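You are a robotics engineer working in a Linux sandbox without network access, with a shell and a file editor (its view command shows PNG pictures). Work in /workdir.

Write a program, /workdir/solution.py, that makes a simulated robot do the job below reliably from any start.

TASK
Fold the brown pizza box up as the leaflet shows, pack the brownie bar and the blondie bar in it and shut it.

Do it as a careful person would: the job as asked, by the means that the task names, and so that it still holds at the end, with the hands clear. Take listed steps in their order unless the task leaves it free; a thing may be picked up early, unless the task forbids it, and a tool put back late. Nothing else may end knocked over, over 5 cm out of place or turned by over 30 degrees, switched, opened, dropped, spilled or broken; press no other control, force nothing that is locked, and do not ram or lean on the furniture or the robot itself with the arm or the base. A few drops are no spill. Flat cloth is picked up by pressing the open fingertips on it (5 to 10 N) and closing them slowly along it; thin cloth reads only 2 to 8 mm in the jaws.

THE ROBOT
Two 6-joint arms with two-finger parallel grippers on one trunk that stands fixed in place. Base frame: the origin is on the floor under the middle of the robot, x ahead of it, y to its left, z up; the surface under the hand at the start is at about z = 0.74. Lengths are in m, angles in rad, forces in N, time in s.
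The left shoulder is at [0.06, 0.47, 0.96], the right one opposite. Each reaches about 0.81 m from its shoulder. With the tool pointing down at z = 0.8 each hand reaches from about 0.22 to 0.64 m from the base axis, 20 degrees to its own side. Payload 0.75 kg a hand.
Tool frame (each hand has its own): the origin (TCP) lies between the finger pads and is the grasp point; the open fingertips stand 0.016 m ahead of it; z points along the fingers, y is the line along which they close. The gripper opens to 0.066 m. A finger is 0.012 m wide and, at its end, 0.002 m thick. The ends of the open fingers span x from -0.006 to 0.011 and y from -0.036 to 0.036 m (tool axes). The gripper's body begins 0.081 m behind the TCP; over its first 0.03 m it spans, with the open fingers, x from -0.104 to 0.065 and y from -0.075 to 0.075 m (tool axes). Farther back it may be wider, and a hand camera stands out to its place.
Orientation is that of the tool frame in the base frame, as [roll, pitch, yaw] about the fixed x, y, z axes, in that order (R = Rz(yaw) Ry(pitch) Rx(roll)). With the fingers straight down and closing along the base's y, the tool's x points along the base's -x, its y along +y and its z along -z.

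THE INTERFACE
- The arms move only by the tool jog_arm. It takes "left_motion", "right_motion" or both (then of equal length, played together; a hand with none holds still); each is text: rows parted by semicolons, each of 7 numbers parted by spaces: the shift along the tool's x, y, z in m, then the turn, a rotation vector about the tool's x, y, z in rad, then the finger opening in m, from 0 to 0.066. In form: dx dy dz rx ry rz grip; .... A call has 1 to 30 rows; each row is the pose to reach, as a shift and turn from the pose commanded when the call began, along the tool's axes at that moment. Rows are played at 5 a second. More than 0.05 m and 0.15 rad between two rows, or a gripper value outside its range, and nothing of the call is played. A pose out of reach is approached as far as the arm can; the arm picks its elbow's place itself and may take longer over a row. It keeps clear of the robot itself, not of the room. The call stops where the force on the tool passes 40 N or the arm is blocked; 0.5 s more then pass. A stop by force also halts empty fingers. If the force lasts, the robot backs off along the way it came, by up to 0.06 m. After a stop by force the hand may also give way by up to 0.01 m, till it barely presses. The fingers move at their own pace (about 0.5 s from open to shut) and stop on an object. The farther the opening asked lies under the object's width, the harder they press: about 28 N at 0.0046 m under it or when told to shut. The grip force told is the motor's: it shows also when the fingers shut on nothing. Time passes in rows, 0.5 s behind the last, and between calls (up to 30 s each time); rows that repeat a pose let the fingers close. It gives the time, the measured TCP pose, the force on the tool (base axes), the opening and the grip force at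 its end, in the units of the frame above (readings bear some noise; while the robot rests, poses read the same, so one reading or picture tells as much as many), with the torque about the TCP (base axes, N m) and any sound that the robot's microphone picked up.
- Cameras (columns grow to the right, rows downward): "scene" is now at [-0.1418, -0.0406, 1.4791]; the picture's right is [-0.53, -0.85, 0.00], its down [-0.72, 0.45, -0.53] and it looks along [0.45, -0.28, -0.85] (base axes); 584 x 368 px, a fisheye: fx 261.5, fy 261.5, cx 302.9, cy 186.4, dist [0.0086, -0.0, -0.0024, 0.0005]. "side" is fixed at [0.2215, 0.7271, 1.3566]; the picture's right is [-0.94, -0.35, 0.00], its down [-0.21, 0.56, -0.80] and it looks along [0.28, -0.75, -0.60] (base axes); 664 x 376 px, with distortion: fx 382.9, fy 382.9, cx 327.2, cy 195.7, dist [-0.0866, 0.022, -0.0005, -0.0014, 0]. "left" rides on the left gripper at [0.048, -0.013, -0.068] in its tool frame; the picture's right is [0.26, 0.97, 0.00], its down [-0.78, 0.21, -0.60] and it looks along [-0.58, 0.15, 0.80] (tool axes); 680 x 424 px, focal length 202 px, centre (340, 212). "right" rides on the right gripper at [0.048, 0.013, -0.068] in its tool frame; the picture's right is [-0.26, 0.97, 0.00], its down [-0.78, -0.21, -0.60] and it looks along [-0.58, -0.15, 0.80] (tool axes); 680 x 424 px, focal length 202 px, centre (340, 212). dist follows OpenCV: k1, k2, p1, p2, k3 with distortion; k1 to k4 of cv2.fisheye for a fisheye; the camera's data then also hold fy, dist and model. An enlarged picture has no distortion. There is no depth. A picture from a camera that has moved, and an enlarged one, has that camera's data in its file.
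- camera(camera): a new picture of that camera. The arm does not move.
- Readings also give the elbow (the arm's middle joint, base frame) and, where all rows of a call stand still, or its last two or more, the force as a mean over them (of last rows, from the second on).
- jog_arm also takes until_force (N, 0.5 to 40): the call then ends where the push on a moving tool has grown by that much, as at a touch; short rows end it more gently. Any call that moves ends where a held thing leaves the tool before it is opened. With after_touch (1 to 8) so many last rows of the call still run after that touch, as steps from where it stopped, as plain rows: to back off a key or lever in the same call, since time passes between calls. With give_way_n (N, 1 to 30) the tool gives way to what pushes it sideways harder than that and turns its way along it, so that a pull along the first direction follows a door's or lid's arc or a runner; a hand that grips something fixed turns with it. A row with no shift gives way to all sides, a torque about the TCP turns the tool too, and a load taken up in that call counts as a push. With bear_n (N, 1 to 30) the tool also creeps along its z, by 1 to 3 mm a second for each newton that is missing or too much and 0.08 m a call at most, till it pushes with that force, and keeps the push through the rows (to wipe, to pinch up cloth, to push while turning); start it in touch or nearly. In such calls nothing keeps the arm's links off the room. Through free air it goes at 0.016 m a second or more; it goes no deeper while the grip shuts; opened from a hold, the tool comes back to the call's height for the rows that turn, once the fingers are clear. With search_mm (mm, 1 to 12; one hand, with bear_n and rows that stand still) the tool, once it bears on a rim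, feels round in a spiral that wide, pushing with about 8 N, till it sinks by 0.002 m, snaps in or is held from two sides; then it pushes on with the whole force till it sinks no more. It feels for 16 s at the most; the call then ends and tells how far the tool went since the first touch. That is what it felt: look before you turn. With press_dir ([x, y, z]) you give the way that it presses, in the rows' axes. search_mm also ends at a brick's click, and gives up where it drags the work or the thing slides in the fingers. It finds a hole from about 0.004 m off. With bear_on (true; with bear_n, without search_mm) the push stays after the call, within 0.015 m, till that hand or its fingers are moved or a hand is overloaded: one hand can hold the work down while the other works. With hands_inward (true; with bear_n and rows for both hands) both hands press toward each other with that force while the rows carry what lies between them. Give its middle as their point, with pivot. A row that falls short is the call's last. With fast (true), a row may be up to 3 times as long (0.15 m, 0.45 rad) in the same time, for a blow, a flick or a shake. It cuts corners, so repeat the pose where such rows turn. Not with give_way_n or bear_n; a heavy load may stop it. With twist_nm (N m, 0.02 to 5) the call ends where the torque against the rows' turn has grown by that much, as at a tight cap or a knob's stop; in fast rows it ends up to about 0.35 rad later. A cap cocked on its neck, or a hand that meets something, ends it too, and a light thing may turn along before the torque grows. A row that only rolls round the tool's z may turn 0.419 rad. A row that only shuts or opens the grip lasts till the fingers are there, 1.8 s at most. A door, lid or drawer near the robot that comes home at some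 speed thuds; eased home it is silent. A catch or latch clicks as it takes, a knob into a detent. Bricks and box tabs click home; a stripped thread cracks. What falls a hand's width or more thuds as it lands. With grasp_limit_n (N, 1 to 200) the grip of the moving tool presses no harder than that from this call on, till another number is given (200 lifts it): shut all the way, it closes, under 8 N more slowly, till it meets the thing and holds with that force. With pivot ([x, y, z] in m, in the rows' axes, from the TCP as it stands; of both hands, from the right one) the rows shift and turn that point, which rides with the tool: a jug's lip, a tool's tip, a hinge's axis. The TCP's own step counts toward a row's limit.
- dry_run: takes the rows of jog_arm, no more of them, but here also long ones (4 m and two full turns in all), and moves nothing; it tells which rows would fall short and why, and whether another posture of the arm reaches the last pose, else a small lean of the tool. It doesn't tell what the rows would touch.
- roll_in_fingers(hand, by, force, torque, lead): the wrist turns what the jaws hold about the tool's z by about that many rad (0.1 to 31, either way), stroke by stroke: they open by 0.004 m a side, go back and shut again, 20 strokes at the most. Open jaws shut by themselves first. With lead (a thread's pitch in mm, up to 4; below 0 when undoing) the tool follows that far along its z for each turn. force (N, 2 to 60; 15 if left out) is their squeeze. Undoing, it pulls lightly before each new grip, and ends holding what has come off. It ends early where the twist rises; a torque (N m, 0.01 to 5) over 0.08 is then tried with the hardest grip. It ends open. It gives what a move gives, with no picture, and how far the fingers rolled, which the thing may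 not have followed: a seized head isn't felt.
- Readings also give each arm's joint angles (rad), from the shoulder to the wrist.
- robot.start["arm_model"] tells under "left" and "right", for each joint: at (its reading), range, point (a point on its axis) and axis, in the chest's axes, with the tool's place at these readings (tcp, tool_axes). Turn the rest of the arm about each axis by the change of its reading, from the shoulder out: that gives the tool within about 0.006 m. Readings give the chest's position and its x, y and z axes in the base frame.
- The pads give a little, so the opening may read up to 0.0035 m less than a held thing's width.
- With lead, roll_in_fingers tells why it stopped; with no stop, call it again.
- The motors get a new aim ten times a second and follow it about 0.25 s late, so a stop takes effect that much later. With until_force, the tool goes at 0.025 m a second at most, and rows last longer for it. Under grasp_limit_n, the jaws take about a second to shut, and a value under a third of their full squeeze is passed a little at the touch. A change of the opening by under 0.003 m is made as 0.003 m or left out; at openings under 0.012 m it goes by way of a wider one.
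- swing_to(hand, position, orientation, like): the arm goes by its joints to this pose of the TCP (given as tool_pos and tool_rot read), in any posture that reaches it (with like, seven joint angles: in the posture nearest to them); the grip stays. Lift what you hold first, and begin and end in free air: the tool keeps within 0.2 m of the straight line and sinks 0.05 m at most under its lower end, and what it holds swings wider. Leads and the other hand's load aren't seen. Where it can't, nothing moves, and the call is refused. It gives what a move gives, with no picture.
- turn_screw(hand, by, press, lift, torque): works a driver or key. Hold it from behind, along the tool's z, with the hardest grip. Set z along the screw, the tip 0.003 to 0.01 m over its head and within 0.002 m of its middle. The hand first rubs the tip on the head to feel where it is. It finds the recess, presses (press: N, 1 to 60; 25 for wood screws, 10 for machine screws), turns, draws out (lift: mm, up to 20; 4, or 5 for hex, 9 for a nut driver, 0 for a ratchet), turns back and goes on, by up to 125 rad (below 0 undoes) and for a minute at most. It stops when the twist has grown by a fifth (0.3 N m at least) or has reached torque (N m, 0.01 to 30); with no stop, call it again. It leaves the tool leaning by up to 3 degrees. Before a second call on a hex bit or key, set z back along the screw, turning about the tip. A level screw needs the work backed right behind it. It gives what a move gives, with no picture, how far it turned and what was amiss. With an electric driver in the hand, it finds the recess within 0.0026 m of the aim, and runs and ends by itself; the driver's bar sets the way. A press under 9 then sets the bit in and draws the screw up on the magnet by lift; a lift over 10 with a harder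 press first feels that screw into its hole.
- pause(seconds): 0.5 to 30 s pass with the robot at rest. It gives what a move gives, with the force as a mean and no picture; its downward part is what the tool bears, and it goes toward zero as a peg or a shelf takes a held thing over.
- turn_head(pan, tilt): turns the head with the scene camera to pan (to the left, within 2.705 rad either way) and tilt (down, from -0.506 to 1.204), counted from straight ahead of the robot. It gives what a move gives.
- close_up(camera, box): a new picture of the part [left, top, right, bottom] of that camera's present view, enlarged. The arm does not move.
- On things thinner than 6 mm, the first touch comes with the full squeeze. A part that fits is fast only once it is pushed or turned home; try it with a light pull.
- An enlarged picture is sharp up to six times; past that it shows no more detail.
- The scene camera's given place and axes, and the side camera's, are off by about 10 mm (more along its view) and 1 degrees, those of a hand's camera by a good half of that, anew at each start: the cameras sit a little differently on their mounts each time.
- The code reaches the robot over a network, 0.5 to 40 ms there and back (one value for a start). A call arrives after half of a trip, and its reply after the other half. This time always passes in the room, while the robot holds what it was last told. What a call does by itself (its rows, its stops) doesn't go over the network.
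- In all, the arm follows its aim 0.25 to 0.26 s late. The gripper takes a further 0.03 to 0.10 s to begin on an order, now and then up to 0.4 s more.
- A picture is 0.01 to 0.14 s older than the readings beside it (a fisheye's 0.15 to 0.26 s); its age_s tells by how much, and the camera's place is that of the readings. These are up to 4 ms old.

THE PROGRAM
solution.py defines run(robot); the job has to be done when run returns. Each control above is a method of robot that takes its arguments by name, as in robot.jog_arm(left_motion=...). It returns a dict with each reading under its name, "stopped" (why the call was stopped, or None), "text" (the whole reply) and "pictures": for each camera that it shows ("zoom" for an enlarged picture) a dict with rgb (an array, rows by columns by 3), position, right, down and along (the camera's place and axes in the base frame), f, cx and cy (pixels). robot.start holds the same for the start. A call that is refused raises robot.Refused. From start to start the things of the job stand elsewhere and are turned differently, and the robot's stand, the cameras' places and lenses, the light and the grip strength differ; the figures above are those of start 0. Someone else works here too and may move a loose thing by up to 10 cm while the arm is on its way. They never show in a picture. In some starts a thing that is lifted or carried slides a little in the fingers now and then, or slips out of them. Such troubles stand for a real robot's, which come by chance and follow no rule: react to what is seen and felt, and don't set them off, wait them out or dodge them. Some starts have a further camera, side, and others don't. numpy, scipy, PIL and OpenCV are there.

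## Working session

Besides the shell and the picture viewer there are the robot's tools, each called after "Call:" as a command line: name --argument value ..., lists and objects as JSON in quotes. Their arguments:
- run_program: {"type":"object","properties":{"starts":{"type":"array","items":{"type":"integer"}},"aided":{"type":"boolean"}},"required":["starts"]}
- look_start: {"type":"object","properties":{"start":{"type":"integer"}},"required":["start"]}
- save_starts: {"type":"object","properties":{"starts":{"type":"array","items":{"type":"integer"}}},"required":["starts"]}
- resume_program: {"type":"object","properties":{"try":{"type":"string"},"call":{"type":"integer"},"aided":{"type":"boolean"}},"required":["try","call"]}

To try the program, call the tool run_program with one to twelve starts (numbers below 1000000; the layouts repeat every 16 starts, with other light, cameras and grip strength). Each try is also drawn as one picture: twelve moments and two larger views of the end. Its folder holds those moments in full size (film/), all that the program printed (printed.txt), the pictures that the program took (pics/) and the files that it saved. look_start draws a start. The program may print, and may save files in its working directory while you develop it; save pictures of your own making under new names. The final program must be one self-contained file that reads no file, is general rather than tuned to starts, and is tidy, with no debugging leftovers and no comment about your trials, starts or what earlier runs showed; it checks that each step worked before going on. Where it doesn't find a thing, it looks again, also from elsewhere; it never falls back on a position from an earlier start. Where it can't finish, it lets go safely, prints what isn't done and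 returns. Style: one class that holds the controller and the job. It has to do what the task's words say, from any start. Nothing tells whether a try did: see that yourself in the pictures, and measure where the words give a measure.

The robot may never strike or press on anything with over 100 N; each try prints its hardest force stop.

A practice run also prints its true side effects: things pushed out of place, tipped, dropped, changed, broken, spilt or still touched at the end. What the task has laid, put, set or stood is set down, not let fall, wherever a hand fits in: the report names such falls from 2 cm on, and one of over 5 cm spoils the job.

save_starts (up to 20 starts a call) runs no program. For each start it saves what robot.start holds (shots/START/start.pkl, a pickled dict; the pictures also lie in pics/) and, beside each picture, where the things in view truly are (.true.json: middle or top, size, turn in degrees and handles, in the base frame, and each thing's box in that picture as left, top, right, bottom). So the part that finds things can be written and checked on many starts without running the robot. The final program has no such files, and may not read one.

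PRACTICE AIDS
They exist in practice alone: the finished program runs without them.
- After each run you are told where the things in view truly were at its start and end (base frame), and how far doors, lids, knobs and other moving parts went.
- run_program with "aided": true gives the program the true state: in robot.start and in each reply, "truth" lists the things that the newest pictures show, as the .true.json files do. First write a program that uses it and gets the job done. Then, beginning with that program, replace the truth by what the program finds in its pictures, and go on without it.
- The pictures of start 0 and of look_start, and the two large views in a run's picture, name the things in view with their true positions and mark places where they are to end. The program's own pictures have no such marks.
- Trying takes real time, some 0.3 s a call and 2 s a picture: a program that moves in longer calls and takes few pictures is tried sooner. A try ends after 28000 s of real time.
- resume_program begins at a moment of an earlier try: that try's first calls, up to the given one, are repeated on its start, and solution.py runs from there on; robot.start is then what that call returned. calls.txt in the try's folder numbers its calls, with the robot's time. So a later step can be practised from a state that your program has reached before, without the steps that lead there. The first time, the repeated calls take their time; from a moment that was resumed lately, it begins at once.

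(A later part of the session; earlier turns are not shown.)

```bash
cd /workdir && python3 build.py dev && cat solution.py && cat dev.py | head -120 && cat lg.py
```

```text
import sys; sys.path.insert(0,'/workdir')
from dev import *
def run(robot):
    logged(robot,lambda:Dev(robot).run())
"""dev harness: truth, checkpoints"""
import pickle,sys,time,os,traceback
from job import *
np.set_printoptions(precision=1,suppress=True,linewidth=220)
def nm(n):
    n=n.replace('brown pizza box ','').replace('left','near').replace('right','far').replace('lid wing','wing').replace('lid flap','flap')
    return {'front wall':'front','wall top':'top','inner wall':'inner','back wall':'back'}.get(n,n)
SHORT=lambda n:''.join(w[0] for w in n.split()).upper() if ' ' in n else n
def where():
    f=sys._getframe(1); names=[]
    while f: names.append(f.f_code.co_name); f=f.f_back
    return '/'.join([n for n in names if n not in('note_lean','solve','queue','line','play','settle','call','jog_arm','travel','swing','rise','warn','persist','run','bend','hover') and n[0] not in '_<'][:2])
class Dev(PizzaBoxPacker):
    d=np.zeros(3)
    def __init__(s,robot,state=None):
        s.mock=(type(robot).__name__=='Mock'); s.n=0; s.truth={}; s.shots=[]; s.shown={}
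        super().__init__(robot); s.absorb(robot.start)
        if state:
            s.__dict__.update(pickle.load(open('/workdir/runs/'+state+'.pkl','rb'))); s.shown={}; s.absorb(robot.start); s.mock=(type(robot).__name__=='Mock')
            if s.mock:
                for a in s.arms: robot.put(a.name,a.sent)
                s.reading=robot.st
            s.n0=s.n
    def resync(s):
        for a in s.arms: a.aim=s.joints(a); a.sent=a.aim-JOINT_SAG; a.force=NONE; a.grip=1000*s.reading[a.name+'_grip_width']
        if not s.mock: s.angles.update(s.true_angles())
    def absorb(s,r):
        for t in r.get('truth') or []: s.truth[nm(t['name'])]=t
    def call(s,control,**a):
        s.n+=1; r=super().call(control,**a); s.absorb(r)
        if r.get('stopped'): print('STOPPED',s.n,where(),r['stopped'][:90])
        if not s.mock:
            if control=='jog_arm':
                for a_ in s.arms:
                    F=np.array(r[a_.name+'_force'])
                    if np.linalg.norm(F)>33: print('HIGH',s.n,where(),a_.name,F.round(),a_.force.round())
            if (L:=s.truth.get('leaflet')):
                c=np.array([*L['centre'][:2],L['yaw']/200])
                if abs(c-s.__dict__.setdefault('leaf',c)).max()>.002: print('LEAFLET moved',s.n,where(),(c-s.leaf)*1000); s.leaf=c
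            for l in r.get('text','').split('\n'):
                if 'lick' in l or 'thud' in l: print('SOUND',s.n,l[:100])
        if control=='jog_arm' and ('short' in r.get('text','') or 'clear' in r.get('text','')): print('TEXT',[l for l in r['text'].split('\n') if 'short' in l or 'clear' in l])
        return r
    def save(s,name):
        print('CHECKPOINT',name,'call',s.n,'t',s.reading['clock'],'cpu',round(time.process_time()),flush=True)
        pickle.dump({k:v for k,v in s.__dict__.items() if k not in('robot','reading','shots')},open(name+'.pkl','wb'))
    def true_box(s):
        t=s.truth['brown pizza box']; y=t['yaw']; a=None
        for n in('back','front'):
            if n in s.truth and a is None:
                ax=s.truth[n]['axis']; a=np.degrees(np.arctan2(ax[1],ax[0])); a=(a+90)%180-90
        y=y+90*np.round((a-y)/90)
        if abs(a-y)<.6: y=a
        return np.array([t['centre'][0]*1000,t['centre'][1]*1000,y])
    def true_angles(s): return {n:s.truth[n]['now'] for n in PANELS if n in s.truth and 'now' in s.truth[n]}
    def fit(s,views,box,angles,*a):
        if s.mock: return SimpleNamespace(views=views,box=s.box,angles=s.angles,good=200,expected=200,share=1,score=1,cover=0)
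        return super().fit(views,box,angles,*a)
    def box_view(s): return s.overview if s.mock else super().box_view()
    def queue(s,arm,joints,grip,force):
        super().queue(arm,joints,grip,NONE if s.mock else force); arm.force=force
        if s.mock and not s.__dict__.get('quick'):
            from mock import cloud
            from scipy.spatial import cKDTree
            G=np.stack(np.meshgrid(np.arange(-142,143,6.),np.arange(-204,376,6.),[0.]),-1).reshape(-1,3); k=blank_panel(G).astype(int)-1; G,k=G[k>=0],k[k>=0]
            A,S=panel_poses(s.box,s.angles); P=np.einsum('nij,nj->ni',A[k],G)+S[k]
            d,i=cKDTree(P).query(cloud(joints+arm.offsets,arm.sign,grip,False)); j=d.argmin()
            if d[j]<6: print('WARN box',arm.name,list(PANELS)[k[i[j]]].replace(' ','_'),round(d[j]),where())
    def find_bar(s,view,name,*a):
        t=s.truth.get(name+' bar'); tr=t and np.array([*np.array(t['centre'][:2])*1000,t['yaw']])
        if s.mock:
            B=s.__dict__.setdefault('mbars',{})
            if a[1]==150: B[name]=a[0]; print('WARN moved',name,a[0],s.robot.calls)
            return B.get(name,tr)
        p=super().find_bar(view,name,*a)
        if t and p is not None and abs(tr-p).max()>8: print('   true-seen',tr-p)
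        return p
    def holds_bar(s,arm): return (s.mock and sys._getframe(1).f_code.co_name!='withdraw') or super().holds_bar(arm)
    def opening(s,arm): return 5 if s.mock and sys._getframe(1).f_code.co_name=='roll_inner_wall' else super().opening(arm)
    def find_fingers(s,*a):
        if not s.mock: return super().find_fingers(*a)
    def adjust(s,*a):
        if s.mock: return 0
        return super().adjust(*a)
    def calibrate(s):
        super().calibrate()
        for arm in s.arms: print('  ',np.degrees(arm.offsets),arm.mount[:3],np.degrees(arm.mount[3:]))
    def find_box(s,view,turns,state):
        if s.mock: return SimpleNamespace(score=1,share=1,place=s.true_box() if turns==90 else s.box)
        return super().find_box(view,turns,state)
    def free_places(s,*a):
        if not s.mock: return super().free_places(*a)
        top=s.from_above
        def clean(*b):
            t=top(*b); x,y=np.moveaxis(t.places,-1,0); on=(x+y>250)&(x-y<872+(s.robot.n!=9)*100) if s.robot.n in(3,9,14) else (y>-500)&(x>230)
            t.light=1.*on; t.yellow=t.red=0*t.light
            for n in BARS:
                p=s.find_bar(None,n,0,0); t.light[(abs((t.places-p[:2])@turn(Z,p[2])[:2,:2])<BAR[:2]/2+6).all(-1)]=0
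            return t
        s.from_above=clean; r=super().free_places(*a); del s.from_above; return r
    def interpret(s,views,choices,slack):
        if s.mock and choices:
            f=sys._getframe(3); f=f.f_back if f.f_code.co_name=='hover' else f; who=f.f_code.co_name; k=next(iter(choices[0][0])); n=f.f_locals.get('attempt',0)
            s.angles.update({'pry':{k if k!='front' else 'inner':25*n},'crease_side':{k:85},'raise_front':{'front':50},
                'pry_lid':{'flap':26*n,'lid':7*n},'raise_back':dict(back=30,lid=8,flap=0)}.get(who,choices[0][0]))
        return super().interpret(views,choices,slack)
    def note_lean(s,arm,m):
        d=np.degrees(np.linalg.norm(m[3:])/30); k=(arm.name,where()); L=s.__dict__.setdefault('leans',{})
        if d>L.get(k,0)+3: L[k]=d; print('WARN lean',arm.name,round(d),round(np.linalg.norm(m[:3]),1),where())
    def note_fit(s,views,fit,choices,slack):
        if s.mock: return
        small=[SimpleNamespace(**{**vars(v),'rgb':np.float16(v.rgb)}) for v in views]
        pickle.dump(dict(views=small,choices=choices,slack=slack,locked=s.locked,box=s.truth and s.true_box(),angles=s.true_angles(),est=s.box.copy(),est_angles=dict(s.angles),who=where()),open(f'fit{s.n:03d}.pkl','wb'))
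        o=[f'  fit#{s.n} {sys._getframe(3).f_code.co_name} {fit.good}/{fit.expected}','' if fit.share>=.5 else 'UNSURE','dbox',fit.box-s.box]
        if s.truth:
            A=s.true_angles(); o+=['true-fit',s.true_box()-fit.box,' '.join(f'{SHORT(k)}:{fit.angles[k]:.0f}/{A[k]:.0f}' for k in A if abs(fit.angles[k]-A[k])>2.5 or abs(fit.angles[k]-s.angles[k])>4)]
        else: o+=[' '.join(f'{SHORT(k)}:{v:.0f}' for k,v in fit.angles.items() if abs(v-s.angles[k])>4)]
        print(*o,flush=True)
    def note(s,tag,arm=None,tip=TIP,goal=None):
        o=[tag]
"""lg.py RUNGLOB [first-last stage]: compact log; fits only where a fold is off by >9 deg or unsure"""
import sys,re,glob
lo,hi=(map(int,sys.argv[2].split('-')) if len(sys.argv)>2 else (0,9))
quiet=len(sys.argv)>3
for d in sorted(glob.glob('/workdir/runs/'+sys.argv[1]+'*')):
    print('==',d.split('/')[-1]); st=0
    for l in open(d+'/log.txt'):
        l=re.sub(r'\s+',' ',l.strip()); l=l.replace('[ ','[').replace('. ',' ').replace('.]',']').replace(' ]',']')
        if l.startswith('CHECKPOINT'):
            st=int(l.split()[1][5:])+1
            if lo<=st-1<=hi: print(l)
            continue
        if not lo<=st<=hi: continue
        if re.match(r'\d+ of \d+|level|lag|true-seen|\[',l): continue
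        if l.startswith('fit#'):
            bad=[m for m in re.findall(r'(\w+):(-?\d+)/(-?\d+)',l) if abs(int(m[1])-int(m[2]))>9]
            if not bad and 'UNSURE' not in l: continue
            l=' '.join(l.split()[:3])+(' UNSURE ' if 'UNSURE' in l else ' ')+' '.join(f'{a}:{b}/{c}' for a,b,c in bad)
        elif quiet and not re.match('SETBACK|STOPPED|LEAFLET|Not done|Trace|The |.*Error',l): continue
        print(' ',re.sub(r' BOX \[.*?\]','',l)[:150])
```

Call:
run_program --starts '[19,30,35,46,41,37,39,44]' --aided true

```text
start 19: the program ran to its end; ended at 942 s after 456 calls; force stops 0; side effects: none; picture: runs/054_start19/film.png
truly, at the start (base frame, m): brown pizza box middle [0.314, 0.155, 0.741], turned 40.0 degrees; brownie bar middle [0.482, -0.091, 0.75], turned 43.0 degrees; brown pizza box inside top [0.313, 0.156, 0.742], turned 40.0 degrees; blondie bar middle [0.623, -0.092, 0.75], turned 31.0 degrees; brown pizza box inner wall middle [0.428, 0.019, 0.741], turned to -0.0 degrees (shut 90.0, open 0.0); brown pizza box left front ear middle [0.303, -0.013, 0.741], turned to -0.0 degrees (shut 90.0, open 0.0); brown pizza box wall top middle [0.41, 0.041, 0.741], turned to -0.0 degrees (shut 90.0, open 0.0); brown pizza box front wall middle [0.392, 0.063, 0.741], turned to -0.0 degrees (shut 90.0, open 0.0); brown pizza box left side middle [0.224, 0.08, 0.741], turned to 0.0 degrees (shut 90.0, open 0.0); brown pizza box right side middle [0.404, 0.23, 0.741], turned to 0.0 degrees (shut 90.0, open 0.0); brown pizza box back wall middle [0.236, 0.248, 0.741], turned to -0.0 degrees (shut 90.0, open 0.0); brown pizza box right front ear middle [0.482, 0.137, 0.741], turned to -0.0 degrees (shut 90.0, open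 0.0); brown pizza box left back ear middle [0.147, 0.172, 0.741], turned to 0.0 degrees (shut 90.0, open 0.0); brown pizza box right back ear middle [0.326, 0.322, 0.741], turned to 0.0 degrees (shut 90.0, open 0.0); brown pizza box lid middle [0.161, 0.337, 0.741], turned to 0.0 degrees (shut 90.0, open 0.0); brown pizza box right lid wing middle [0.242, 0.41, 0.741], turned to 0.0 degrees (shut 90.0, open 0.0)
truly, at the end (base frame, m): brown pizza box middle [0.412, -0.041, 0.741], turned 9.0 degrees; brownie bar middle [0.431, -0.061, 0.752], turned 10.0 degrees; brown pizza box inside top [0.412, -0.04, 0.742], turned 9.0 degrees; blondie bar middle [0.419, 0.006, 0.752], turned 9.0 degrees; brown pizza box left front ear middle [0.366, -0.142, 0.767], turned to 89.6 degrees (shut 90.0, open 0.0); brown pizza box wall top middle [0.427, -0.132, 0.793], turned to 88.4 degrees (shut 90.0, open 0.0); brown pizza box front wall middle [0.427, -0.135, 0.767], turned to 89.5 degrees (shut 90.0, open 0.0); brown pizza box lid flap middle [0.426, -0.127, 0.771], turned to 90.5 degrees (shut 90.0, open 0.0); brown pizza box inner wall middle [0.427, -0.13, 0.768], turned to 90.8 degrees (shut 90.0, open 0.0); leaflet middle [0.553, 0.503, 0.873], turned -55.0 degrees; brown pizza box right front ear middle [0.488, -0.122, 0.767], turned to 89.6 degrees (shut 90.0, open 0.0); brown pizza box left lid wing middle [0.326, -0.056, 0.772], turned to 91.5 degrees (shut 90.0, open 0.0); brown pizza box left side middle [0.322, -0.056, 0.767], turned to 89.2 degrees (shut 90.0, open 0.0); brown pizza box lid middle [0.411, -0.038, 0.793], turned to 89.8 degrees (shut 90.0, open 0.0); brown pizza box back wall middle [0.397, 0.052, 0.767], turned to 90.3 degrees (shut 90.0,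 open 0.0); brown pizza box left back ear middle [0.334, 0.04, 0.767], turned to 89.8 degrees (shut 90.0, open 0.0)
truly, parts that move: brown pizza box inner wall turns from 90 (shut) to 0 (open) degrees: -0 at the start, -0 to 126.2 on the way, 90.8 at the end; brown pizza box left front ear turns from 90 (shut) to 0 (open) degrees: -0 at the start, -7.5 to 134.2 on the way, 89.6 at the end; brown pizza box wall top turns from 90 (shut) to 0 (open) degrees: -0 at the start, -0.5 to 91.4 on the way, 88.4 at the end; brown pizza box front wall turns from 90 (shut) to 0 (open) degrees: -0 at the start, -0.1 to 90.5 on the way, 89.5 at the end; brown pizza box left side turns from 90 (shut) to 0 (open) degrees: 0 at the start, 0 to 141.4 on the way, 89.2 at the end; brown pizza box right side turns from 90 (shut) to 0 (open) degrees: 0 at the start, 0 to 140.3 on the way, 89.2 at the end; brown pizza box back wall turns from 90 (shut) to 0 (open) degrees: -0 at the start, -0.8 to 90.5 on the way, 90.3 at the end; brown pizza box right front ear turns from 90 (shut) to 0 (open) degrees: -0 at the start, -5.3 to 133.9 on the way, 89.6 at the end
0 setbacks

start 30: the program ran to its end; ended at 1323 s after 593 calls; force stops 0; side effects: none; picture: runs/054_start30/film.png
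truly, at the start (base frame, m): brown pizza box middle [0.31, 0.174, 0.741], turned 39.0 degrees; brownie bar middle [0.471, -0.059, 0.75], turned 56.0 degrees; brown pizza box inside top [0.31, 0.175, 0.742], turned 39.0 degrees; blondie bar middle [0.6, 0.16, 0.75], turned 66.0 degrees; brown pizza box left front ear middle [0.297, 0.006, 0.741], turned to -0.0 degrees (shut 90.0, open 0.0); brown pizza box inner wall middle [0.423, 0.037, 0.741], turned to -0.0 degrees (shut 90.0, open 0.0); brown pizza box wall top middle [0.405, 0.058, 0.741], turned to -0.0 degrees (shut 90.0, open 0.0); brown pizza box front wall middle [0.387, 0.08, 0.741], turned to -0.0 degrees (shut 90.0, open 0.0); brown pizza box right back ear middle [0.325, 0.341, 0.741], turned to 0.0 degrees (shut 90.0, open 0.0); brown pizza box right side middle [0.401, 0.248, 0.741], turned to 0.0 degrees (shut 90.0, open 0.0); leaflet middle [0.569, 0.463, 0.873], turned -43.0 degrees; brown pizza box left side middle [0.22, 0.1, 0.741], turned to 0.0 degrees (shut 90.0, open 0.0); brown pizza box back wall middle [0.234, 0.267, 0.741], turned to -0.0 degrees (shut 90.0, open 0.0); brown pizza box right lid wing middle [0.241, 0.429, 0.741], turned to 0.0 degrees (shut 90.0, open 0.0); brown pizza box right front ear middle [0.478, 0.154, 0.741], turned to -0.0 degrees (shut 90.0, open 0.0); brown pizza box lid middle [0.16, 0.358, 0.741], turned to 0.0 degrees (shut 90.0, open 0.0)
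truly, at the end (base frame, m): brown pizza box middle [0.411, -0.044, 0.741], turned 10.0 degrees; brownie bar middle [0.422, -0.066, 0.752], turned 11.0 degrees; brown pizza box inside top [0.411, -0.043, 0.742], turned 10.0 degrees; blondie bar middle [0.409, -0.002, 0.752], turned -169.0 degrees; brown pizza box left front ear middle [0.367, -0.146, 0.767], turned to 89.6 degrees (shut 90.0, open 0.0); brown pizza box wall top middle [0.428, -0.135, 0.793], turned to 86.3 degrees (shut 90.0, open 0.0); brown pizza box front wall middle [0.429, -0.137, 0.767], turned to 89.5 degrees (shut 90.0, open 0.0); leaflet middle [0.569, 0.463, 0.873], turned -43.0 degrees; brown pizza box inner wall middle [0.428, -0.132, 0.768], turned to 92.9 degrees (shut 90.0, open 0.0); brown pizza box lid flap middle [0.427, -0.129, 0.768], turned to 87.6 degrees (shut 90.0, open 0.0); brown pizza box right front ear middle [0.489, -0.124, 0.767], turned to 89.6 degrees (shut 90.0, open 0.0); brown pizza box left lid wing middle [0.325, -0.059, 0.771], turned to 89.5 degrees (shut 90.0, open 0.0); brown pizza box left side middle [0.322, -0.061, 0.767], turned to 89.3 degrees (shut 90.0, open 0.0); brown pizza box lid middle [0.411, -0.039, 0.792], turned to 92.4 degrees (shut 90.0, open 0.0); brown pizza box back wall middle [0.394, 0.05, 0.767], turned to 88.5 degrees (shut 90.0, open 0.0); brown pizza box left back ear middle [0.332, 0.035, 0.767], turned to 89.5 degrees (shut 90.0, open 0.0)
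truly, parts that move: brown pizza box left front ear turns from 90 (shut) to 0 (open) degrees: -0 at the start, -7.6 to 134.7 on the way, 89.6 at the end; brown pizza box inner wall turns from 90 (shut) to 0 (open) degrees: -0 at the start, -0 to 125.5 on the way, 92.9 at the end; brown pizza box wall top turns from 90 (shut) to 0 (open) degrees: -0 at the start, -15.4 to 90.1 on the way, 86.3 at the end; brown pizza box front wall turns from 90 (shut) to 0 (open) degrees: -0 at the start, -0.1 to 90.9 on the way, 89.5 at the end; brown pizza box right back ear turns from 90 (shut) to 0 (open) degrees: 0 at the start, -9.8 to 152.6 on the way, 89.5 at the end; brown pizza box right side turns from 90 (shut) to 0 (open) degrees: 0 at the start, 0 to 142.6 on the way, 89.4 at the end; brown pizza box left side turns from 90 (shut) to 0 (open) degrees: 0 at the start, 0 to 141.5 on the way, 89.3 at the end; brown pizza box back wall turns from 90 (shut) to 0 (open) degrees: -0 at the start, -3.7 to 90.5 on the way, 88.5 at the end
3 setbacks

start 35: the program ran to its end; ended at 915 s after 440 calls; force stops 0; side effects: none; picture: runs/054_start35/film.png
truly, at the start (base frame, m): brown pizza box middle [0.314, 0.155, 0.741], turned 40.0 degrees; brownie bar middle [0.482, -0.091, 0.75], turned 43.0 degrees; brown pizza box inside top [0.313, 0.156, 0.742], turned 40.0 degrees; blondie bar middle [0.623, -0.092, 0.75], turned 31.0 degrees; brown pizza box right side middle [0.404, 0.23, 0.741], turned to 0.0 degrees (shut 90.0, open 0.0); brown pizza box right front ear middle [0.482, 0.137, 0.741], turned to -0.0 degrees (shut 90.0, open 0.0); brown pizza box right back ear middle [0.326, 0.322, 0.741], turned to 0.0 degrees (shut 90.0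, open 0.0); brown pizza box front wall middle [0.392, 0.063, 0.741], turned to -0.0 degrees (shut 90.0, open 0.0); brown pizza box wall top middle [0.41, 0.041, 0.741], turned to -0.0 degrees (shut 90.0, open 0.0); brown pizza box back wall middle [0.236, 0.248, 0.741], turned to -0.0 degrees (shut 90.0, open 0.0); brown pizza box inner wall middle [0.428, 0.019, 0.741], turned to -0.0 degrees (shut 90.0, open 0.0); brown pizza box left side middle [0.224, 0.08, 0.741], turned to 0.0 degrees (shut 90.0, open 0.0); brown pizza box left front ear middle [0.303, -0.013, 0.741], turned to -0.0 degrees (shut 90.0, open 0.0); brown pizza box right lid wing middle [0.242, 0.41, 0.741], turned to 0.0 degrees (shut 90.0, open 0.0); leaflet middle [0.553, 0.503, 0.873], turned -55.0 degrees; brown pizza box left back ear middle [0.147, 0.172, 0.741], turned to 0.0 degrees (shut 90.0, open 0.0)
truly, at the end (base frame, m): brown pizza box middle [0.407, -0.039, 0.741], turned 11.0 degrees; brownie bar middle [0.428, -0.061, 0.752], turned 11.0 degrees; brown pizza box inside top [0.407, -0.038, 0.742], turned 11.0 degrees; blondie bar middle [0.41, 0.005, 0.752], turned 12.0 degrees; brown pizza box left front ear middle [0.364, -0.142, 0.767], turned to 89.6 degrees (shut 90.0, open 0.0); brown pizza box wall top middle [0.425, -0.13, 0.793], turned to 87.2 degrees (shut 90.0, open 0.0); brown pizza box front wall middle [0.426, -0.132, 0.767], turned to 89.5 degrees (shut 90.0, open 0.0); brown pizza box lid flap middle [0.424, -0.124, 0.77], turned to 87.9 degrees (shut 90.0, open 0.0); brown pizza box inner wall middle [0.425, -0.127, 0.768], turned to 91.9 degrees (shut 90.0, open 0.0); leaflet middle [0.553, 0.503, 0.873], turned -55.0 degrees; brown pizza box right front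 ear middle [0.486, -0.118, 0.767], turned to 89.6 degrees (shut 90.0, open 0.0); brown pizza box left lid wing middle [0.321, -0.055, 0.772], turned to 91.1 degrees (shut 90.0, open 0.0); brown pizza box left side middle [0.318, -0.057, 0.767], turned to 89.2 degrees (shut 90.0, open 0.0); brown pizza box lid middle [0.406, -0.034, 0.793], turned to 92.1 degrees (shut 90.0, open 0.0); brown pizza box back wall middle [0.388, 0.054, 0.767], turned to 88.1 degrees (shut 90.0, open 0.0); brown pizza box left back ear middle [0.327, 0.039, 0.767], turned to 89.5 degrees (shut 90.0, open 0.0)
truly, parts that move: brown pizza box right side turns from 90 (shut) to 0 (open) degrees: 0 at the start, 0 to 142.1 on the way, 89.4 at the end; brown pizza box right front ear turns from 90 (shut) to 0 (open) degrees: -0 at the start, -8.9 to 134.2 on the way, 89.6 at the end; brown pizza box right back ear turns from 90 (shut) to 0 (open) degrees: 0 at the start, -8.9 to 152.3 on the way, 89.5 at the end; brown pizza box front wall turns from 90 (shut) to 0 (open) degrees: -0 at the start, -0.1 to 91 on the way, 89.5 at the end; brown pizza box wall top turns from 90 (shut) to 0 (open) degrees: -0 at the start, -0 to 90.8 on the way, 87.2 at the end; brown pizza box back wall turns from 90 (shut) to 0 (open) degrees: -0 at the start, -1.5 to 90.5 on the way, 88.1 at the end; brown pizza box inner wall turns from 90 (shut) to 0 (open) degrees: -0 at the start, -0 to 126 on the way, 91.9 at the end; brown pizza box left side turns from 90 (shut) to 0 (open) degrees: 0 at the start, 0 to 142.2 on the way, 89.2 at the end
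0 setbacks

start 46: the program ran to its end; ended at 921 s after 441 calls; force stops 0; side effects: none; picture: runs/054_start46/film.png
truly, at the start (base frame, m): brown pizza box middle [0.31, 0.174, 0.741], turned 39.0 degrees; brownie bar middle [0.471, -0.06, 0.75], turned 56.0 degrees; brown pizza box inside top [0.31, 0.175, 0.742], turned 39.0 degrees; blondie bar middle [0.6, 0.16, 0.75], turned 66.0 degrees; brown pizza box right back ear middle [0.325, 0.341, 0.741], turned to 0.0 degrees (shut 90.0, open 0.0); brown pizza box right side middle [0.401, 0.248, 0.741], turned to 0.0 degrees (shut 90.0, open 0.0); brown pizza box back wall middle [0.234, 0.267, 0.741], turned to -0.0 degrees (shut 90.0, open 0.0); brown pizza box left front ear middle [0.297, 0.006, 0.741], turned to -0.0 degrees (shut 90.0, open 0.0); brown pizza box inner wall middle [0.423, 0.037, 0.741], turned to -0.0 degrees (shut 90.0, open 0.0); brown pizza box wall top middle [0.405, 0.058, 0.741], turned to -0.0 degrees (shut 90.0, open 0.0); brown pizza box front wall middle [0.387, 0.08, 0.741], turned to -0.0 degrees (shut 90.0, open 0.0); brown pizza box right lid wing middle [0.241, 0.429, 0.741], turned to 0.0 degrees (shut 90.0, open 0.0); leaflet middle [0.569, 0.463, 0.873], turned -43.0 degrees; brown pizza box right front ear middle [0.478, 0.154, 0.741], turned to -0.0 degrees (shut 90.0, open 0.0); brown pizza box lid middle [0.16, 0.358, 0.741], turned to 0.0 degrees (shut 90.0, open 0.0); brown pizza box left side middle [0.22, 0.1, 0.741], turned to 0.0 degrees (shut 90.0, open 0.0)
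truly, at the end (base frame, m): brown pizza box middle [0.405, -0.04, 0.741], turned 9.0 degrees; brownie bar middle [0.417, -0.06, 0.752], turned 9.0 degrees; brown pizza box inside top [0.405, -0.038, 0.742], turned 9.0 degrees; blondie bar middle [0.402, 0.004, 0.752], turned -173.0 degrees; brown pizza box wall top middle [0.419, -0.131, 0.793], turned to 85.9 degrees (shut 90.0, open 0.0); brown pizza box left front ear middle [0.358, -0.141, 0.767], turned to 89.6 degrees (shut 90.0, open 0.0); leaflet middle [0.569, 0.463, 0.873], turned -43.0 degrees; brown pizza box front wall middle [0.42, -0.133, 0.767], turned to 89.5 degrees (shut 90.0, open 0.0); brown pizza box lid flap middle [0.419, -0.126, 0.77], turned to 90.4 degrees (shut 90.0, open 0.0); brown pizza box inner wall middle [0.419, -0.128, 0.768], turned to 93.2 degrees (shut 90.0, open 0.0); brown pizza box right front ear middle [0.481, -0.121, 0.767], turned to 89.6 degrees (shut 90.0, open 0.0); brown pizza box left lid wing middle [0.319, -0.054, 0.772], turned to 91.6 degrees (shut 90.0, open 0.0); brown pizza box back wall middle [0.39, 0.054, 0.767], turned to 90.3 degrees (shut 90.0, open 0.0); brown pizza box left side middle [0.315, -0.054, 0.767], turned to 89.2 degrees (shut 90.0, open 0.0); brown pizza box left back ear middle [0.327, 0.042, 0.767], turned to 89.8 degrees (shut 90.0, open 0.0); brown pizza box lid middle [0.404, -0.036, 0.793], turned to 89.9 degrees (shut 90.0, open 0.0)
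truly, parts that move: brown pizza box right back ear turns from 90 (shut) to 0 (open) degrees: 0 at the start, -6 to 152 on the way, 89.8 at the end; brown pizza box right side turns from 90 (shut) to 0 (open) degrees: 0 at the start, 0 to 140.6 on the way, 89.2 at the end; brown pizza box back wall turns from 90 (shut) to 0 (open) degrees: -0 at the start, -0.5 to 90.5 on the way, 90.3 at the end; brown pizza box left front ear turns from 90 (shut) to 0 (open) degrees: -0 at the start, -4.1 to 134.6 on the way, 89.6 at the end; brown pizza box inner wall turns from 90 (shut) to 0 (open) degrees: -0 at the start, -0 to 126 on the way, 93.2 at the end; brown pizza box wall top turns from 90 (shut) to 0 (open) degrees: -0 at the start, -0.1 to 90.1 on the way, 85.9 at the end; brown pizza box front wall turns from 90 (shut) to 0 (open) degrees: -0 at the start, -0.1 to 90.5 on the way, 89.5 at the end; brown pizza box right lid wing turns from 90 (shut) to 0 (open) degrees: 0 at the start, 0 to 152.1 on the way, 90.7 at the end
0 setbacks

start 41: the program ran to its end; ended at 912 s after 440 calls; force stops 1, the hardest at 40 N; side effects: none; picture: runs/054_start41/film.png
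truly, at the start (base frame, m): brown pizza box middle [0.344, 0.151, 0.741], turned 25.0 degrees; brownie bar middle [0.497, -0.1, 0.75], turned 44.0 degrees; brown pizza box inside top [0.343, 0.152, 0.742], turned 25.0 degrees; blondie bar middle [0.635, 0.196, 0.75], turned 5.0 degrees; brown pizza box right back ear middle [0.398, 0.309, 0.741], turned to 0.0 degrees (shut 90.0, open 0.0); brown pizza box right side middle [0.45, 0.201, 0.741], turned to 0.0 degrees (shut 90.0, open 0.0); brown pizza box left front ear middle [0.29, -0.009, 0.741], turned to -0.0 degrees (shut 90.0, open 0.0); brown pizza box inner wall middle [0.419, -0.009, 0.741], turned to -0.0 degrees (shut 90.0, open 0.0); brown pizza box wall top middle [0.407, 0.016, 0.741], turned to -0.0 degrees (shut 90.0, open 0.0); brown pizza box back wall middle [0.292, 0.26, 0.741], turned to -0.0 degrees (shut 90.0, open 0.0); brown pizza box front wall middle [0.395, 0.042, 0.741], turned to -0.0 degrees (shut 90.0, open 0.0); brown pizza box right lid wing middle [0.339, 0.416, 0.741], turned to 0.0 degrees (shut 90.0, open 0.0); brown pizza box lid middle [0.243, 0.366, 0.741], turned to 0.0 degrees (shut 90.0, open 0.0); brown pizza box left side middle [0.238, 0.101, 0.741], turned to 0.0 degrees (shut 90.0, open 0.0); brown pizza box right front ear middle [0.501, 0.091, 0.741], turned to -0.0 degrees (shut 90.0, open 0.0); brown pizza box left back ear middle [0.187, 0.21, 0.741], turned to 0.0 degrees (shut 90.0, open 0.0)
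truly, at the end (base frame, m): brown pizza box middle [0.414, -0.046, 0.741], turned 9.0 degrees; brownie bar middle [0.427, -0.078, 0.752], turned 12.0 degrees; brown pizza box inside top [0.414, -0.045, 0.742], turned 9.0 degrees; blondie bar middle [0.412, -0.008, 0.752], turned 8.0 degrees; brown pizza box wall top middle [0.428, -0.137, 0.793], turned to 88.2 degrees (shut 90.0, open 0.0); brown pizza box left front ear middle [0.366, -0.146, 0.767], turned to 89.6 degrees (shut 90.0, open 0.0); brown pizza box front wall middle [0.428, -0.14, 0.767], turned to 89.5 degrees (shut 90.0, open 0.0); brown pizza box inner wall middle [0.427, -0.134, 0.768], turned to 91.0 degrees (shut 90.0, open 0.0); leaflet middle [0.412, 0.591, 0.873], turned -46.0 degrees; brown pizza box lid flap middle [0.427, -0.131, 0.768], turned to 86.8 degrees (shut 90.0, open 0.0); brown pizza box right front ear middle [0.489, -0.128, 0.767], turned to 89.6 degrees (shut 90.0, open 0.0); brown pizza box left lid wing middle [0.328, -0.057, 0.771], turned to 91.7 degrees (shut 90.0, open 0.0); brown pizza box left side middle [0.324, -0.059, 0.767], turned to 89.4 degrees (shut 90.0, open 0.0); brown pizza box lid middle [0.413, -0.04, 0.792], turned to 93.1 degrees (shut 90.0, open 0.0); brown pizza box back wall middle [0.4, 0.049, 0.767], turned to 87.7 degrees (shut 90.0, open 0.0); brown pizza box left back ear middle [0.337, 0.036, 0.767], turned to 89.5 degrees (shut 90.0, open 0.0)
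truly, parts that move: brown pizza box right back ear turns from 90 (shut) to 0 (open) degrees: 0 at the start, -10.4 to 152.8 on the way, 89.5 at the end; brown pizza box right side turns from 90 (shut) to 0 (open) degrees: 0 at the start, 0 to 142.9 on the way, 89.5 at the end; brown pizza box left front ear turns from 90 (shut) to 0 (open) degrees: -0 at the start, -14.4 to 135 on the way, 89.6 at the end; brown pizza box inner wall turns from 90 (shut) to 0 (open) degrees: -0 at the start, -0 to 125.8 on the way, 91 at the end; brown pizza box wall top turns from 90 (shut) to 0 (open) degrees: -0 at the start, -0.7 to 90 on the way, 88.2 at the end; brown pizza box back wall turns from 90 (shut) to 0 (open) degrees: -0 at the start, -1.7 to 90.5 on the way, 87.7 at the end; brown pizza box front wall turns from 90 (shut) to 0 (open) degrees: -0 at the start, -0.2 to 93.3 on the way, 89.5 at the end; brown pizza box right lid wing turns from 90 (shut) to 0 (open) degrees: 0 at the start, 0 to 152 on the way, 90.7 at the end
1 setbacks

start 37: the program ran to its end; ended at 831 s after 386 calls; force stops 0; side effects: none; picture: runs/054_start37/film.png
truly, at the start (base frame, m): brown pizza box middle [0.396, -0.021, 0.741], turned -16.0 degrees; brownie bar middle [0.284, -0.301, 0.75], turned 9.0 degrees; brown pizza box inside top [0.397, -0.02, 0.742], turned -16.0 degrees; blondie bar middle [0.453, -0.312, 0.75], turned 29.0 degrees; brown pizza box left side middle [0.284, 0.011, 0.741], turned to 0.0 degrees (shut 90.0, open 0.0); brown pizza box left back ear middle [0.317, 0.127, 0.741], turned to 0.0 degrees (shut 90.0, open 0.0); brown pizza box back wall middle [0.429, 0.095, 0.741], turned to -0.0 degrees (shut 90.0, open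 0.0); brown pizza box left front ear middle [0.251, -0.106, 0.741], turned to -0.0 degrees (shut 90.0, open 0.0); brown pizza box front wall middle [0.363, -0.137, 0.741], turned to -0.0 degrees (shut 90.0, open 0.0); brown pizza box right side middle [0.509, -0.053, 0.741], turned to 0.0 degrees (shut 90.0, open 0.0); brown pizza box right back ear middle [0.541, 0.063, 0.741], turned to 0.0 degrees (shut 90.0, open 0.0); brown pizza box left lid wing middle [0.358, 0.241, 0.741], turned to 0.0 degrees (shut 90.0, open 0.0); brown pizza box lid middle [0.461, 0.208, 0.741], turned to 0.0 degrees (shut 90.0, open 0.0); brown pizza box wall top middle [0.355, -0.164, 0.741], turned to -0.0 degrees (shut 90.0, open 0.0); brown pizza box inner wall middle [0.348, -0.191, 0.741], turned to -0.0 degrees (shut 90.0, open 0.0); brown pizza box right front ear middle [0.475, -0.17, 0.741], turned to -0.0 degrees (shut 90.0, open 0.0)
truly, at the end (base frame, m): brown pizza box middle [0.415, -0.044, 0.741], turned 12.0 degrees; brownie bar middle [0.424, -0.066, 0.752], turned -167.0 degrees; brown pizza box inside top [0.415, -0.043, 0.742], turned 12.0 degrees; blondie bar middle [0.409, -0.003, 0.752], turned 11.0 degrees; brown pizza box left front ear middle [0.373, -0.147, 0.767], turned to 89.6 degrees (shut 90.0, open 0.0); brown pizza box wall top middle [0.434, -0.135, 0.793], turned to 87.6 degrees (shut 90.0, open 0.0); brown pizza box front wall middle [0.434, -0.137, 0.767], turned to 89.5 degrees (shut 90.0, open 0.0); brown pizza box inner wall middle [0.433, -0.132, 0.768], turned to 91.6 degrees (shut 90.0, open 0.0); brown pizza box lid flap middle [0.433, -0.13, 0.768], turned to 89.7 degrees (shut 90.0, open 0.0); brown pizza box left lid wing middle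 [0.33, -0.062, 0.771], turned to 91.1 degrees (shut 90.0, open 0.0); brown pizza box right front ear middle [0.495, -0.122, 0.767], turned to 89.6 degrees (shut 90.0, open 0.0); brown pizza box left side middle [0.326, -0.062, 0.767], turned to 89.2 degrees (shut 90.0, open 0.0); brown pizza box lid middle [0.415, -0.041, 0.792], turned to 90.6 degrees (shut 90.0, open 0.0); brown pizza box back wall middle [0.396, 0.048, 0.767], turned to 90.3 degrees (shut 90.0, open 0.0); brown pizza box left back ear middle [0.335, 0.033, 0.767], turned to 89.8 degrees (shut 90.0, open 0.0); brown pizza box right back ear middle [0.459, 0.059, 0.767], turned to 89.8 degrees (shut 90.0, open 0.0)
truly, parts that move: brown pizza box left side turns from 90 (shut) to 0 (open) degrees: 0 at the start, 0 to 142.1 on the way, 89.2 at the end; brown pizza box left back ear turns from 90 (shut) to 0 (open) degrees: 0 at the start, -5.9 to 149.2 on the way, 89.8 at the end; brown pizza box back wall turns from 90 (shut) to 0 (open) degrees: -0 at the start, -0.7 to 90.5 on the way, 90.3 at the end; brown pizza box left front ear turns from 90 (shut) to 0 (open) degrees: -0 at the start, -5.7 to 135 on the way, 89.6 at the end; brown pizza box front wall turns from 90 (shut) to 0 (open) degrees: -0 at the start, -0.2 to 90.5 on the way, 89.5 at the end; brown pizza box right side turns from 90 (shut) to 0 (open) degrees: 0 at the start, 0 to 144.3 on the way, 89.2 at the end; brown pizza box right back ear turns from 90 (shut) to 0 (open) degrees: 0 at the start, -13.3 to 150.9 on the way, 89.8 at the end; brown pizza box left lid wing turns from 90 (shut) to 0 (open) degrees: 0 at the start, 0 to 152.7 on the way, 91.1 at the end
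0 setbacks

start 39: the program ran to its end; ended at 805 s after 375 calls; force stops 0; side effects: none; picture: runs/054_start39/film.png
truly, at the start (base frame, m): brown pizza box middle [0.388, 0.051, 0.741], turned 32.0 degrees; brownie bar middle [0.291, -0.314, 0.75], turned 18.0 degrees; brown pizza box inside top [0.388, 0.052, 0.742], turned 32.0 degrees; blondie bar middle [0.513, -0.29, 0.75], turned 16.0 degrees; brown pizza box left side middle [0.29, -0.012, 0.741], turned to 0.0 degrees (shut 90.0, open 0.0); brown pizza box left back ear middle [0.225, 0.09, 0.741], turned to 0.0 degrees (shut 90.0, open 0.0); brown pizza box back wall middle [0.324, 0.153, 0.741], turned to -0.0 degrees (shut 90.0, open 0.0); brown pizza box left front ear middle [0.355, -0.114, 0.741], turned to -0.0 degrees (shut 90.0, open 0.0); brown pizza box front wall middle [0.453, -0.051, 0.741], turned to -0.0 degrees (shut 90.0, open 0.0); brown pizza box inner wall middle [0.483, -0.098, 0.741], turned to -0.0 degrees (shut 90.0, open 0.0); brown pizza box left lid wing middle [0.167, 0.197, 0.741], turned to 0.0 degrees (shut 90.0, open 0.0); brown pizza box wall top middle [0.468, -0.075, 0.741], turned to -0.0 degrees (shut 90.0, open 0.0); brown pizza box right side middle [0.487, 0.114, 0.741], turned to 0.0 degrees (shut 90.0, open 0.0); brown pizza box lid middle [0.261, 0.252, 0.741], turned to 0.0 degrees (shut 90.0, open 0.0); brown pizza box right back ear middle [0.422, 0.215, 0.741], turned to 0.0 degrees (shut 90.0, open 0.0); brown pizza box right front ear middle [0.552, 0.011, 0.741], turned to -0.0 degrees (shut 90.0, open 0.0)
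truly, at the end (base frame, m): brown pizza box middle [0.408, -0.043, 0.741], turned 10.0 degrees; brownie bar middle [0.414, -0.065, 0.752], turned 10.0 degrees; brown pizza box inside top [0.408, -0.042, 0.742], turned 10.0 degrees; blondie bar middle [0.401, 0.0, 0.752], turned 10.0 degrees; brown pizza box left front ear middle [0.362, -0.145, 0.767], turned to 89.6 degrees (shut 90.0, open 0.0); brown pizza box wall top middle [0.423, -0.135, 0.793], turned to 86.6 degrees (shut 90.0, open 0.0); brown pizza box front wall middle [0.424, -0.137, 0.767], turned to 89.5 degrees (shut 90.0, open 0.0); brown pizza box inner wall middle [0.423, -0.132, 0.768], turned to 92.6 degrees (shut 90.0, open 0.0); brown pizza box lid flap middle [0.423, -0.129, 0.766], turned to 88.7 degrees (shut 90.0, open 0.0); brown pizza box right front ear middle [0.485, -0.124, 0.767], turned to 89.6 degrees (shut 90.0, open 0.0); brown pizza box left lid wing middle [0.322, -0.058, 0.77], turned to 91.4 degrees (shut 90.0, open 0.0); brown pizza box left side middle [0.318, -0.059, 0.767], turned to 89.3 degrees (shut 90.0, open 0.0); brown pizza box lid middle [0.407, -0.04, 0.791], turned to 91.5 degrees (shut 90.0, open 0.0); brown pizza box back wall middle [0.392, 0.05, 0.767], turned to 89.9 degrees (shut 90.0, open 0.0); brown pizza box left back ear middle [0.33, 0.037, 0.767], turned to 89.6 degrees (shut 90.0, open 0.0); brown pizza box right back ear middle [0.455, 0.058, 0.767], turned to 89.8 degrees (shut 90.0, open 0.0)
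truly, parts that move: brown pizza box left side turns from 90 (shut) to 0 (open) degrees: 0 at the start, 0 to 143.9 on the way, 89.3 at the end; brown pizza box left back ear turns from 90 (shut) to 0 (open) degrees: 0 at the start, -11.3 to 148.7 on the way, 89.6 at the end; brown pizza box back wall turns from 90 (shut) to 0 (open) degrees: -0 at the start, -0.3 to 90.5 on the way, 89.9 at the end; brown pizza box left front ear turns from 90 (shut) to 0 (open) degrees: -0 at the start, -11.2 to 134.9 on the way, 89.6 at the end; brown pizza box front wall turns from 90 (shut) to 0 (open) degrees: -0 at the start, -0.2 to 94.3 on the way, 89.5 at the end; brown pizza box inner wall turns from 90 (shut) to 0 (open) degrees: -0 at the start, -0 to 125.5 on the way, 92.6 at the end; brown pizza box left lid wing turns from 90 (shut) to 0 (open) degrees: 0 at the start, 0 to 153.1 on the way, 91.4 at the end; brown pizza box wall top turns from 90 (shut) to 0 (open) degrees: -0 at the start, -0 to 89.1 on the way, 86.6 at the end
0 setbacks

start 44: the program ran to its end; ended at 803 s after 376 calls; force stops 0; side effects: none; picture: runs/054_start44/film.png
truly, at the start (base frame, m): brown pizza box middle [0.38, 0.007, 0.741], turned 20.0 degrees; brownie bar middle [0.341, -0.297, 0.75], turned 18.0 degrees; brown pizza box inside top [0.379, 0.008, 0.742], turned 20.0 degrees; blondie bar middle [0.564, -0.325, 0.75], turned -41.0 degrees; brown pizza box left front ear middle [0.311, -0.147, 0.741], turned to -0.0 degrees (shut 90.0, open 0.0); brown pizza box inner wall middle [0.439, -0.16, 0.741], turned to -0.0 degrees (shut 90.0, open 0.0); brown pizza box left back ear middle [0.229, 0.08, 0.741], turned to 0.0 degrees (shut 90.0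, open 0.0); brown pizza box left side middle [0.269, -0.033, 0.741], turned to 0.0 degrees (shut 90.0, open 0.0); brown pizza box back wall middle [0.339, 0.12, 0.741], turned to -0.0 degrees (shut 90.0, open 0.0); brown pizza box wall top middle [0.43, -0.134, 0.741], turned to -0.0 degrees (shut 90.0, open 0.0); brown pizza box front wall middle [0.42, -0.107, 0.741], turned to -0.0 degrees (shut 90.0, open 0.0); brown pizza box left lid wing middle [0.196, 0.198, 0.741], turned to 0.0 degrees (shut 90.0, open 0.0); brown pizza box lid middle [0.3, 0.23, 0.741], turned to 0.0 degrees (shut 90.0, open 0.0); brown pizza box right back ear middle [0.449, 0.159, 0.741], turned to 0.0 degrees (shut 90.0, open 0.0); brown pizza box right side middle [0.49, 0.046, 0.741], turned to 0.0 degrees (shut 90.0, open 0.0); brown pizza box right front ear middle [0.53, -0.068, 0.741], turned to -0.0 degrees (shut 90.0, open 0.0)
truly, at the end (base frame, m): brown pizza box middle [0.406, -0.041, 0.741], turned 9.0 degrees; brownie bar middle [0.423, -0.061, 0.752], turned 9.0 degrees; brown pizza box inside top [0.406, -0.04, 0.742], turned 9.0 degrees; blondie bar middle [0.401, 0.001, 0.752], turned 10.0 degrees; brown pizza box wall top middle [0.42, -0.133, 0.793], turned to 86.8 degrees (shut 90.0, open 0.0); brown pizza box left front ear middle [0.359, -0.142, 0.767], turned to 89.6 degrees (shut 90.0, open 0.0); brown pizza box front wall middle [0.421, -0.135, 0.767], turned to 89.5 degrees (shut 90.0, open 0.0); brown pizza box inner wall middle [0.42, -0.13, 0.768], turned to 92.3 degrees (shut 90.0, open 0.0); brown pizza box lid flap middle [0.42, -0.128, 0.769], turned to 89.6 degrees (shut 90.0, open 0.0); brown pizza box right front ear middle [0.482, -0.123, 0.767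], turned to 89.6 degrees (shut 90.0, open 0.0); brown pizza box left lid wing middle [0.32, -0.055, 0.771], turned to 90.9 degrees (shut 90.0, open 0.0); brown pizza box left side middle [0.316, -0.055, 0.767], turned to 89.3 degrees (shut 90.0, open 0.0); brown pizza box lid middle [0.406, -0.038, 0.792], turned to 90.7 degrees (shut 90.0, open 0.0); brown pizza box back wall middle [0.391, 0.052, 0.767], turned to 90.0 degrees (shut 90.0, open 0.0); brown pizza box left back ear middle [0.329, 0.04, 0.767], turned to 89.6 degrees (shut 90.0, open 0.0); brown pizza box right back ear middle [0.455, 0.06, 0.767], turned to 89.6 degrees (shut 90.0, open 0.0)
truly, parts that move: brown pizza box left front ear turns from 90 (shut) to 0 (open) degrees: -0 at the start, -12 to 134.2 on the way, 89.6 at the end; brown pizza box inner wall turns from 90 (shut) to 0 (open) degrees: -0 at the start, -0.1 to 126.5 on the way, 92.3 at the end; brown pizza box left back ear turns from 90 (shut) to 0 (open) degrees: 0 at the start, -12 to 149.6 on the way, 89.6 at the end; brown pizza box left side turns from 90 (shut) to 0 (open) degrees: 0 at the start, 0 to 143.6 on the way, 89.3 at the end; brown pizza box back wall turns from 90 (shut) to 0 (open) degrees: -0 at the start, -0.3 to 90.5 on the way, 90 at the end; brown pizza box wall top turns from 90 (shut) to 0 (open) degrees: -0 at the start, -0 to 90.8 on the way, 86.8 at the end; brown pizza box front wall turns from 90 (shut) to 0 (open) degrees: -0 at the start, -0.1 to 91.2 on the way, 89.5 at the end; brown pizza box left lid wing turns from 90 (shut) to 0 (open) degrees: 0 at the start, 0 to 152.4 on the way, 90.9 at the end
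0 setbacks
```

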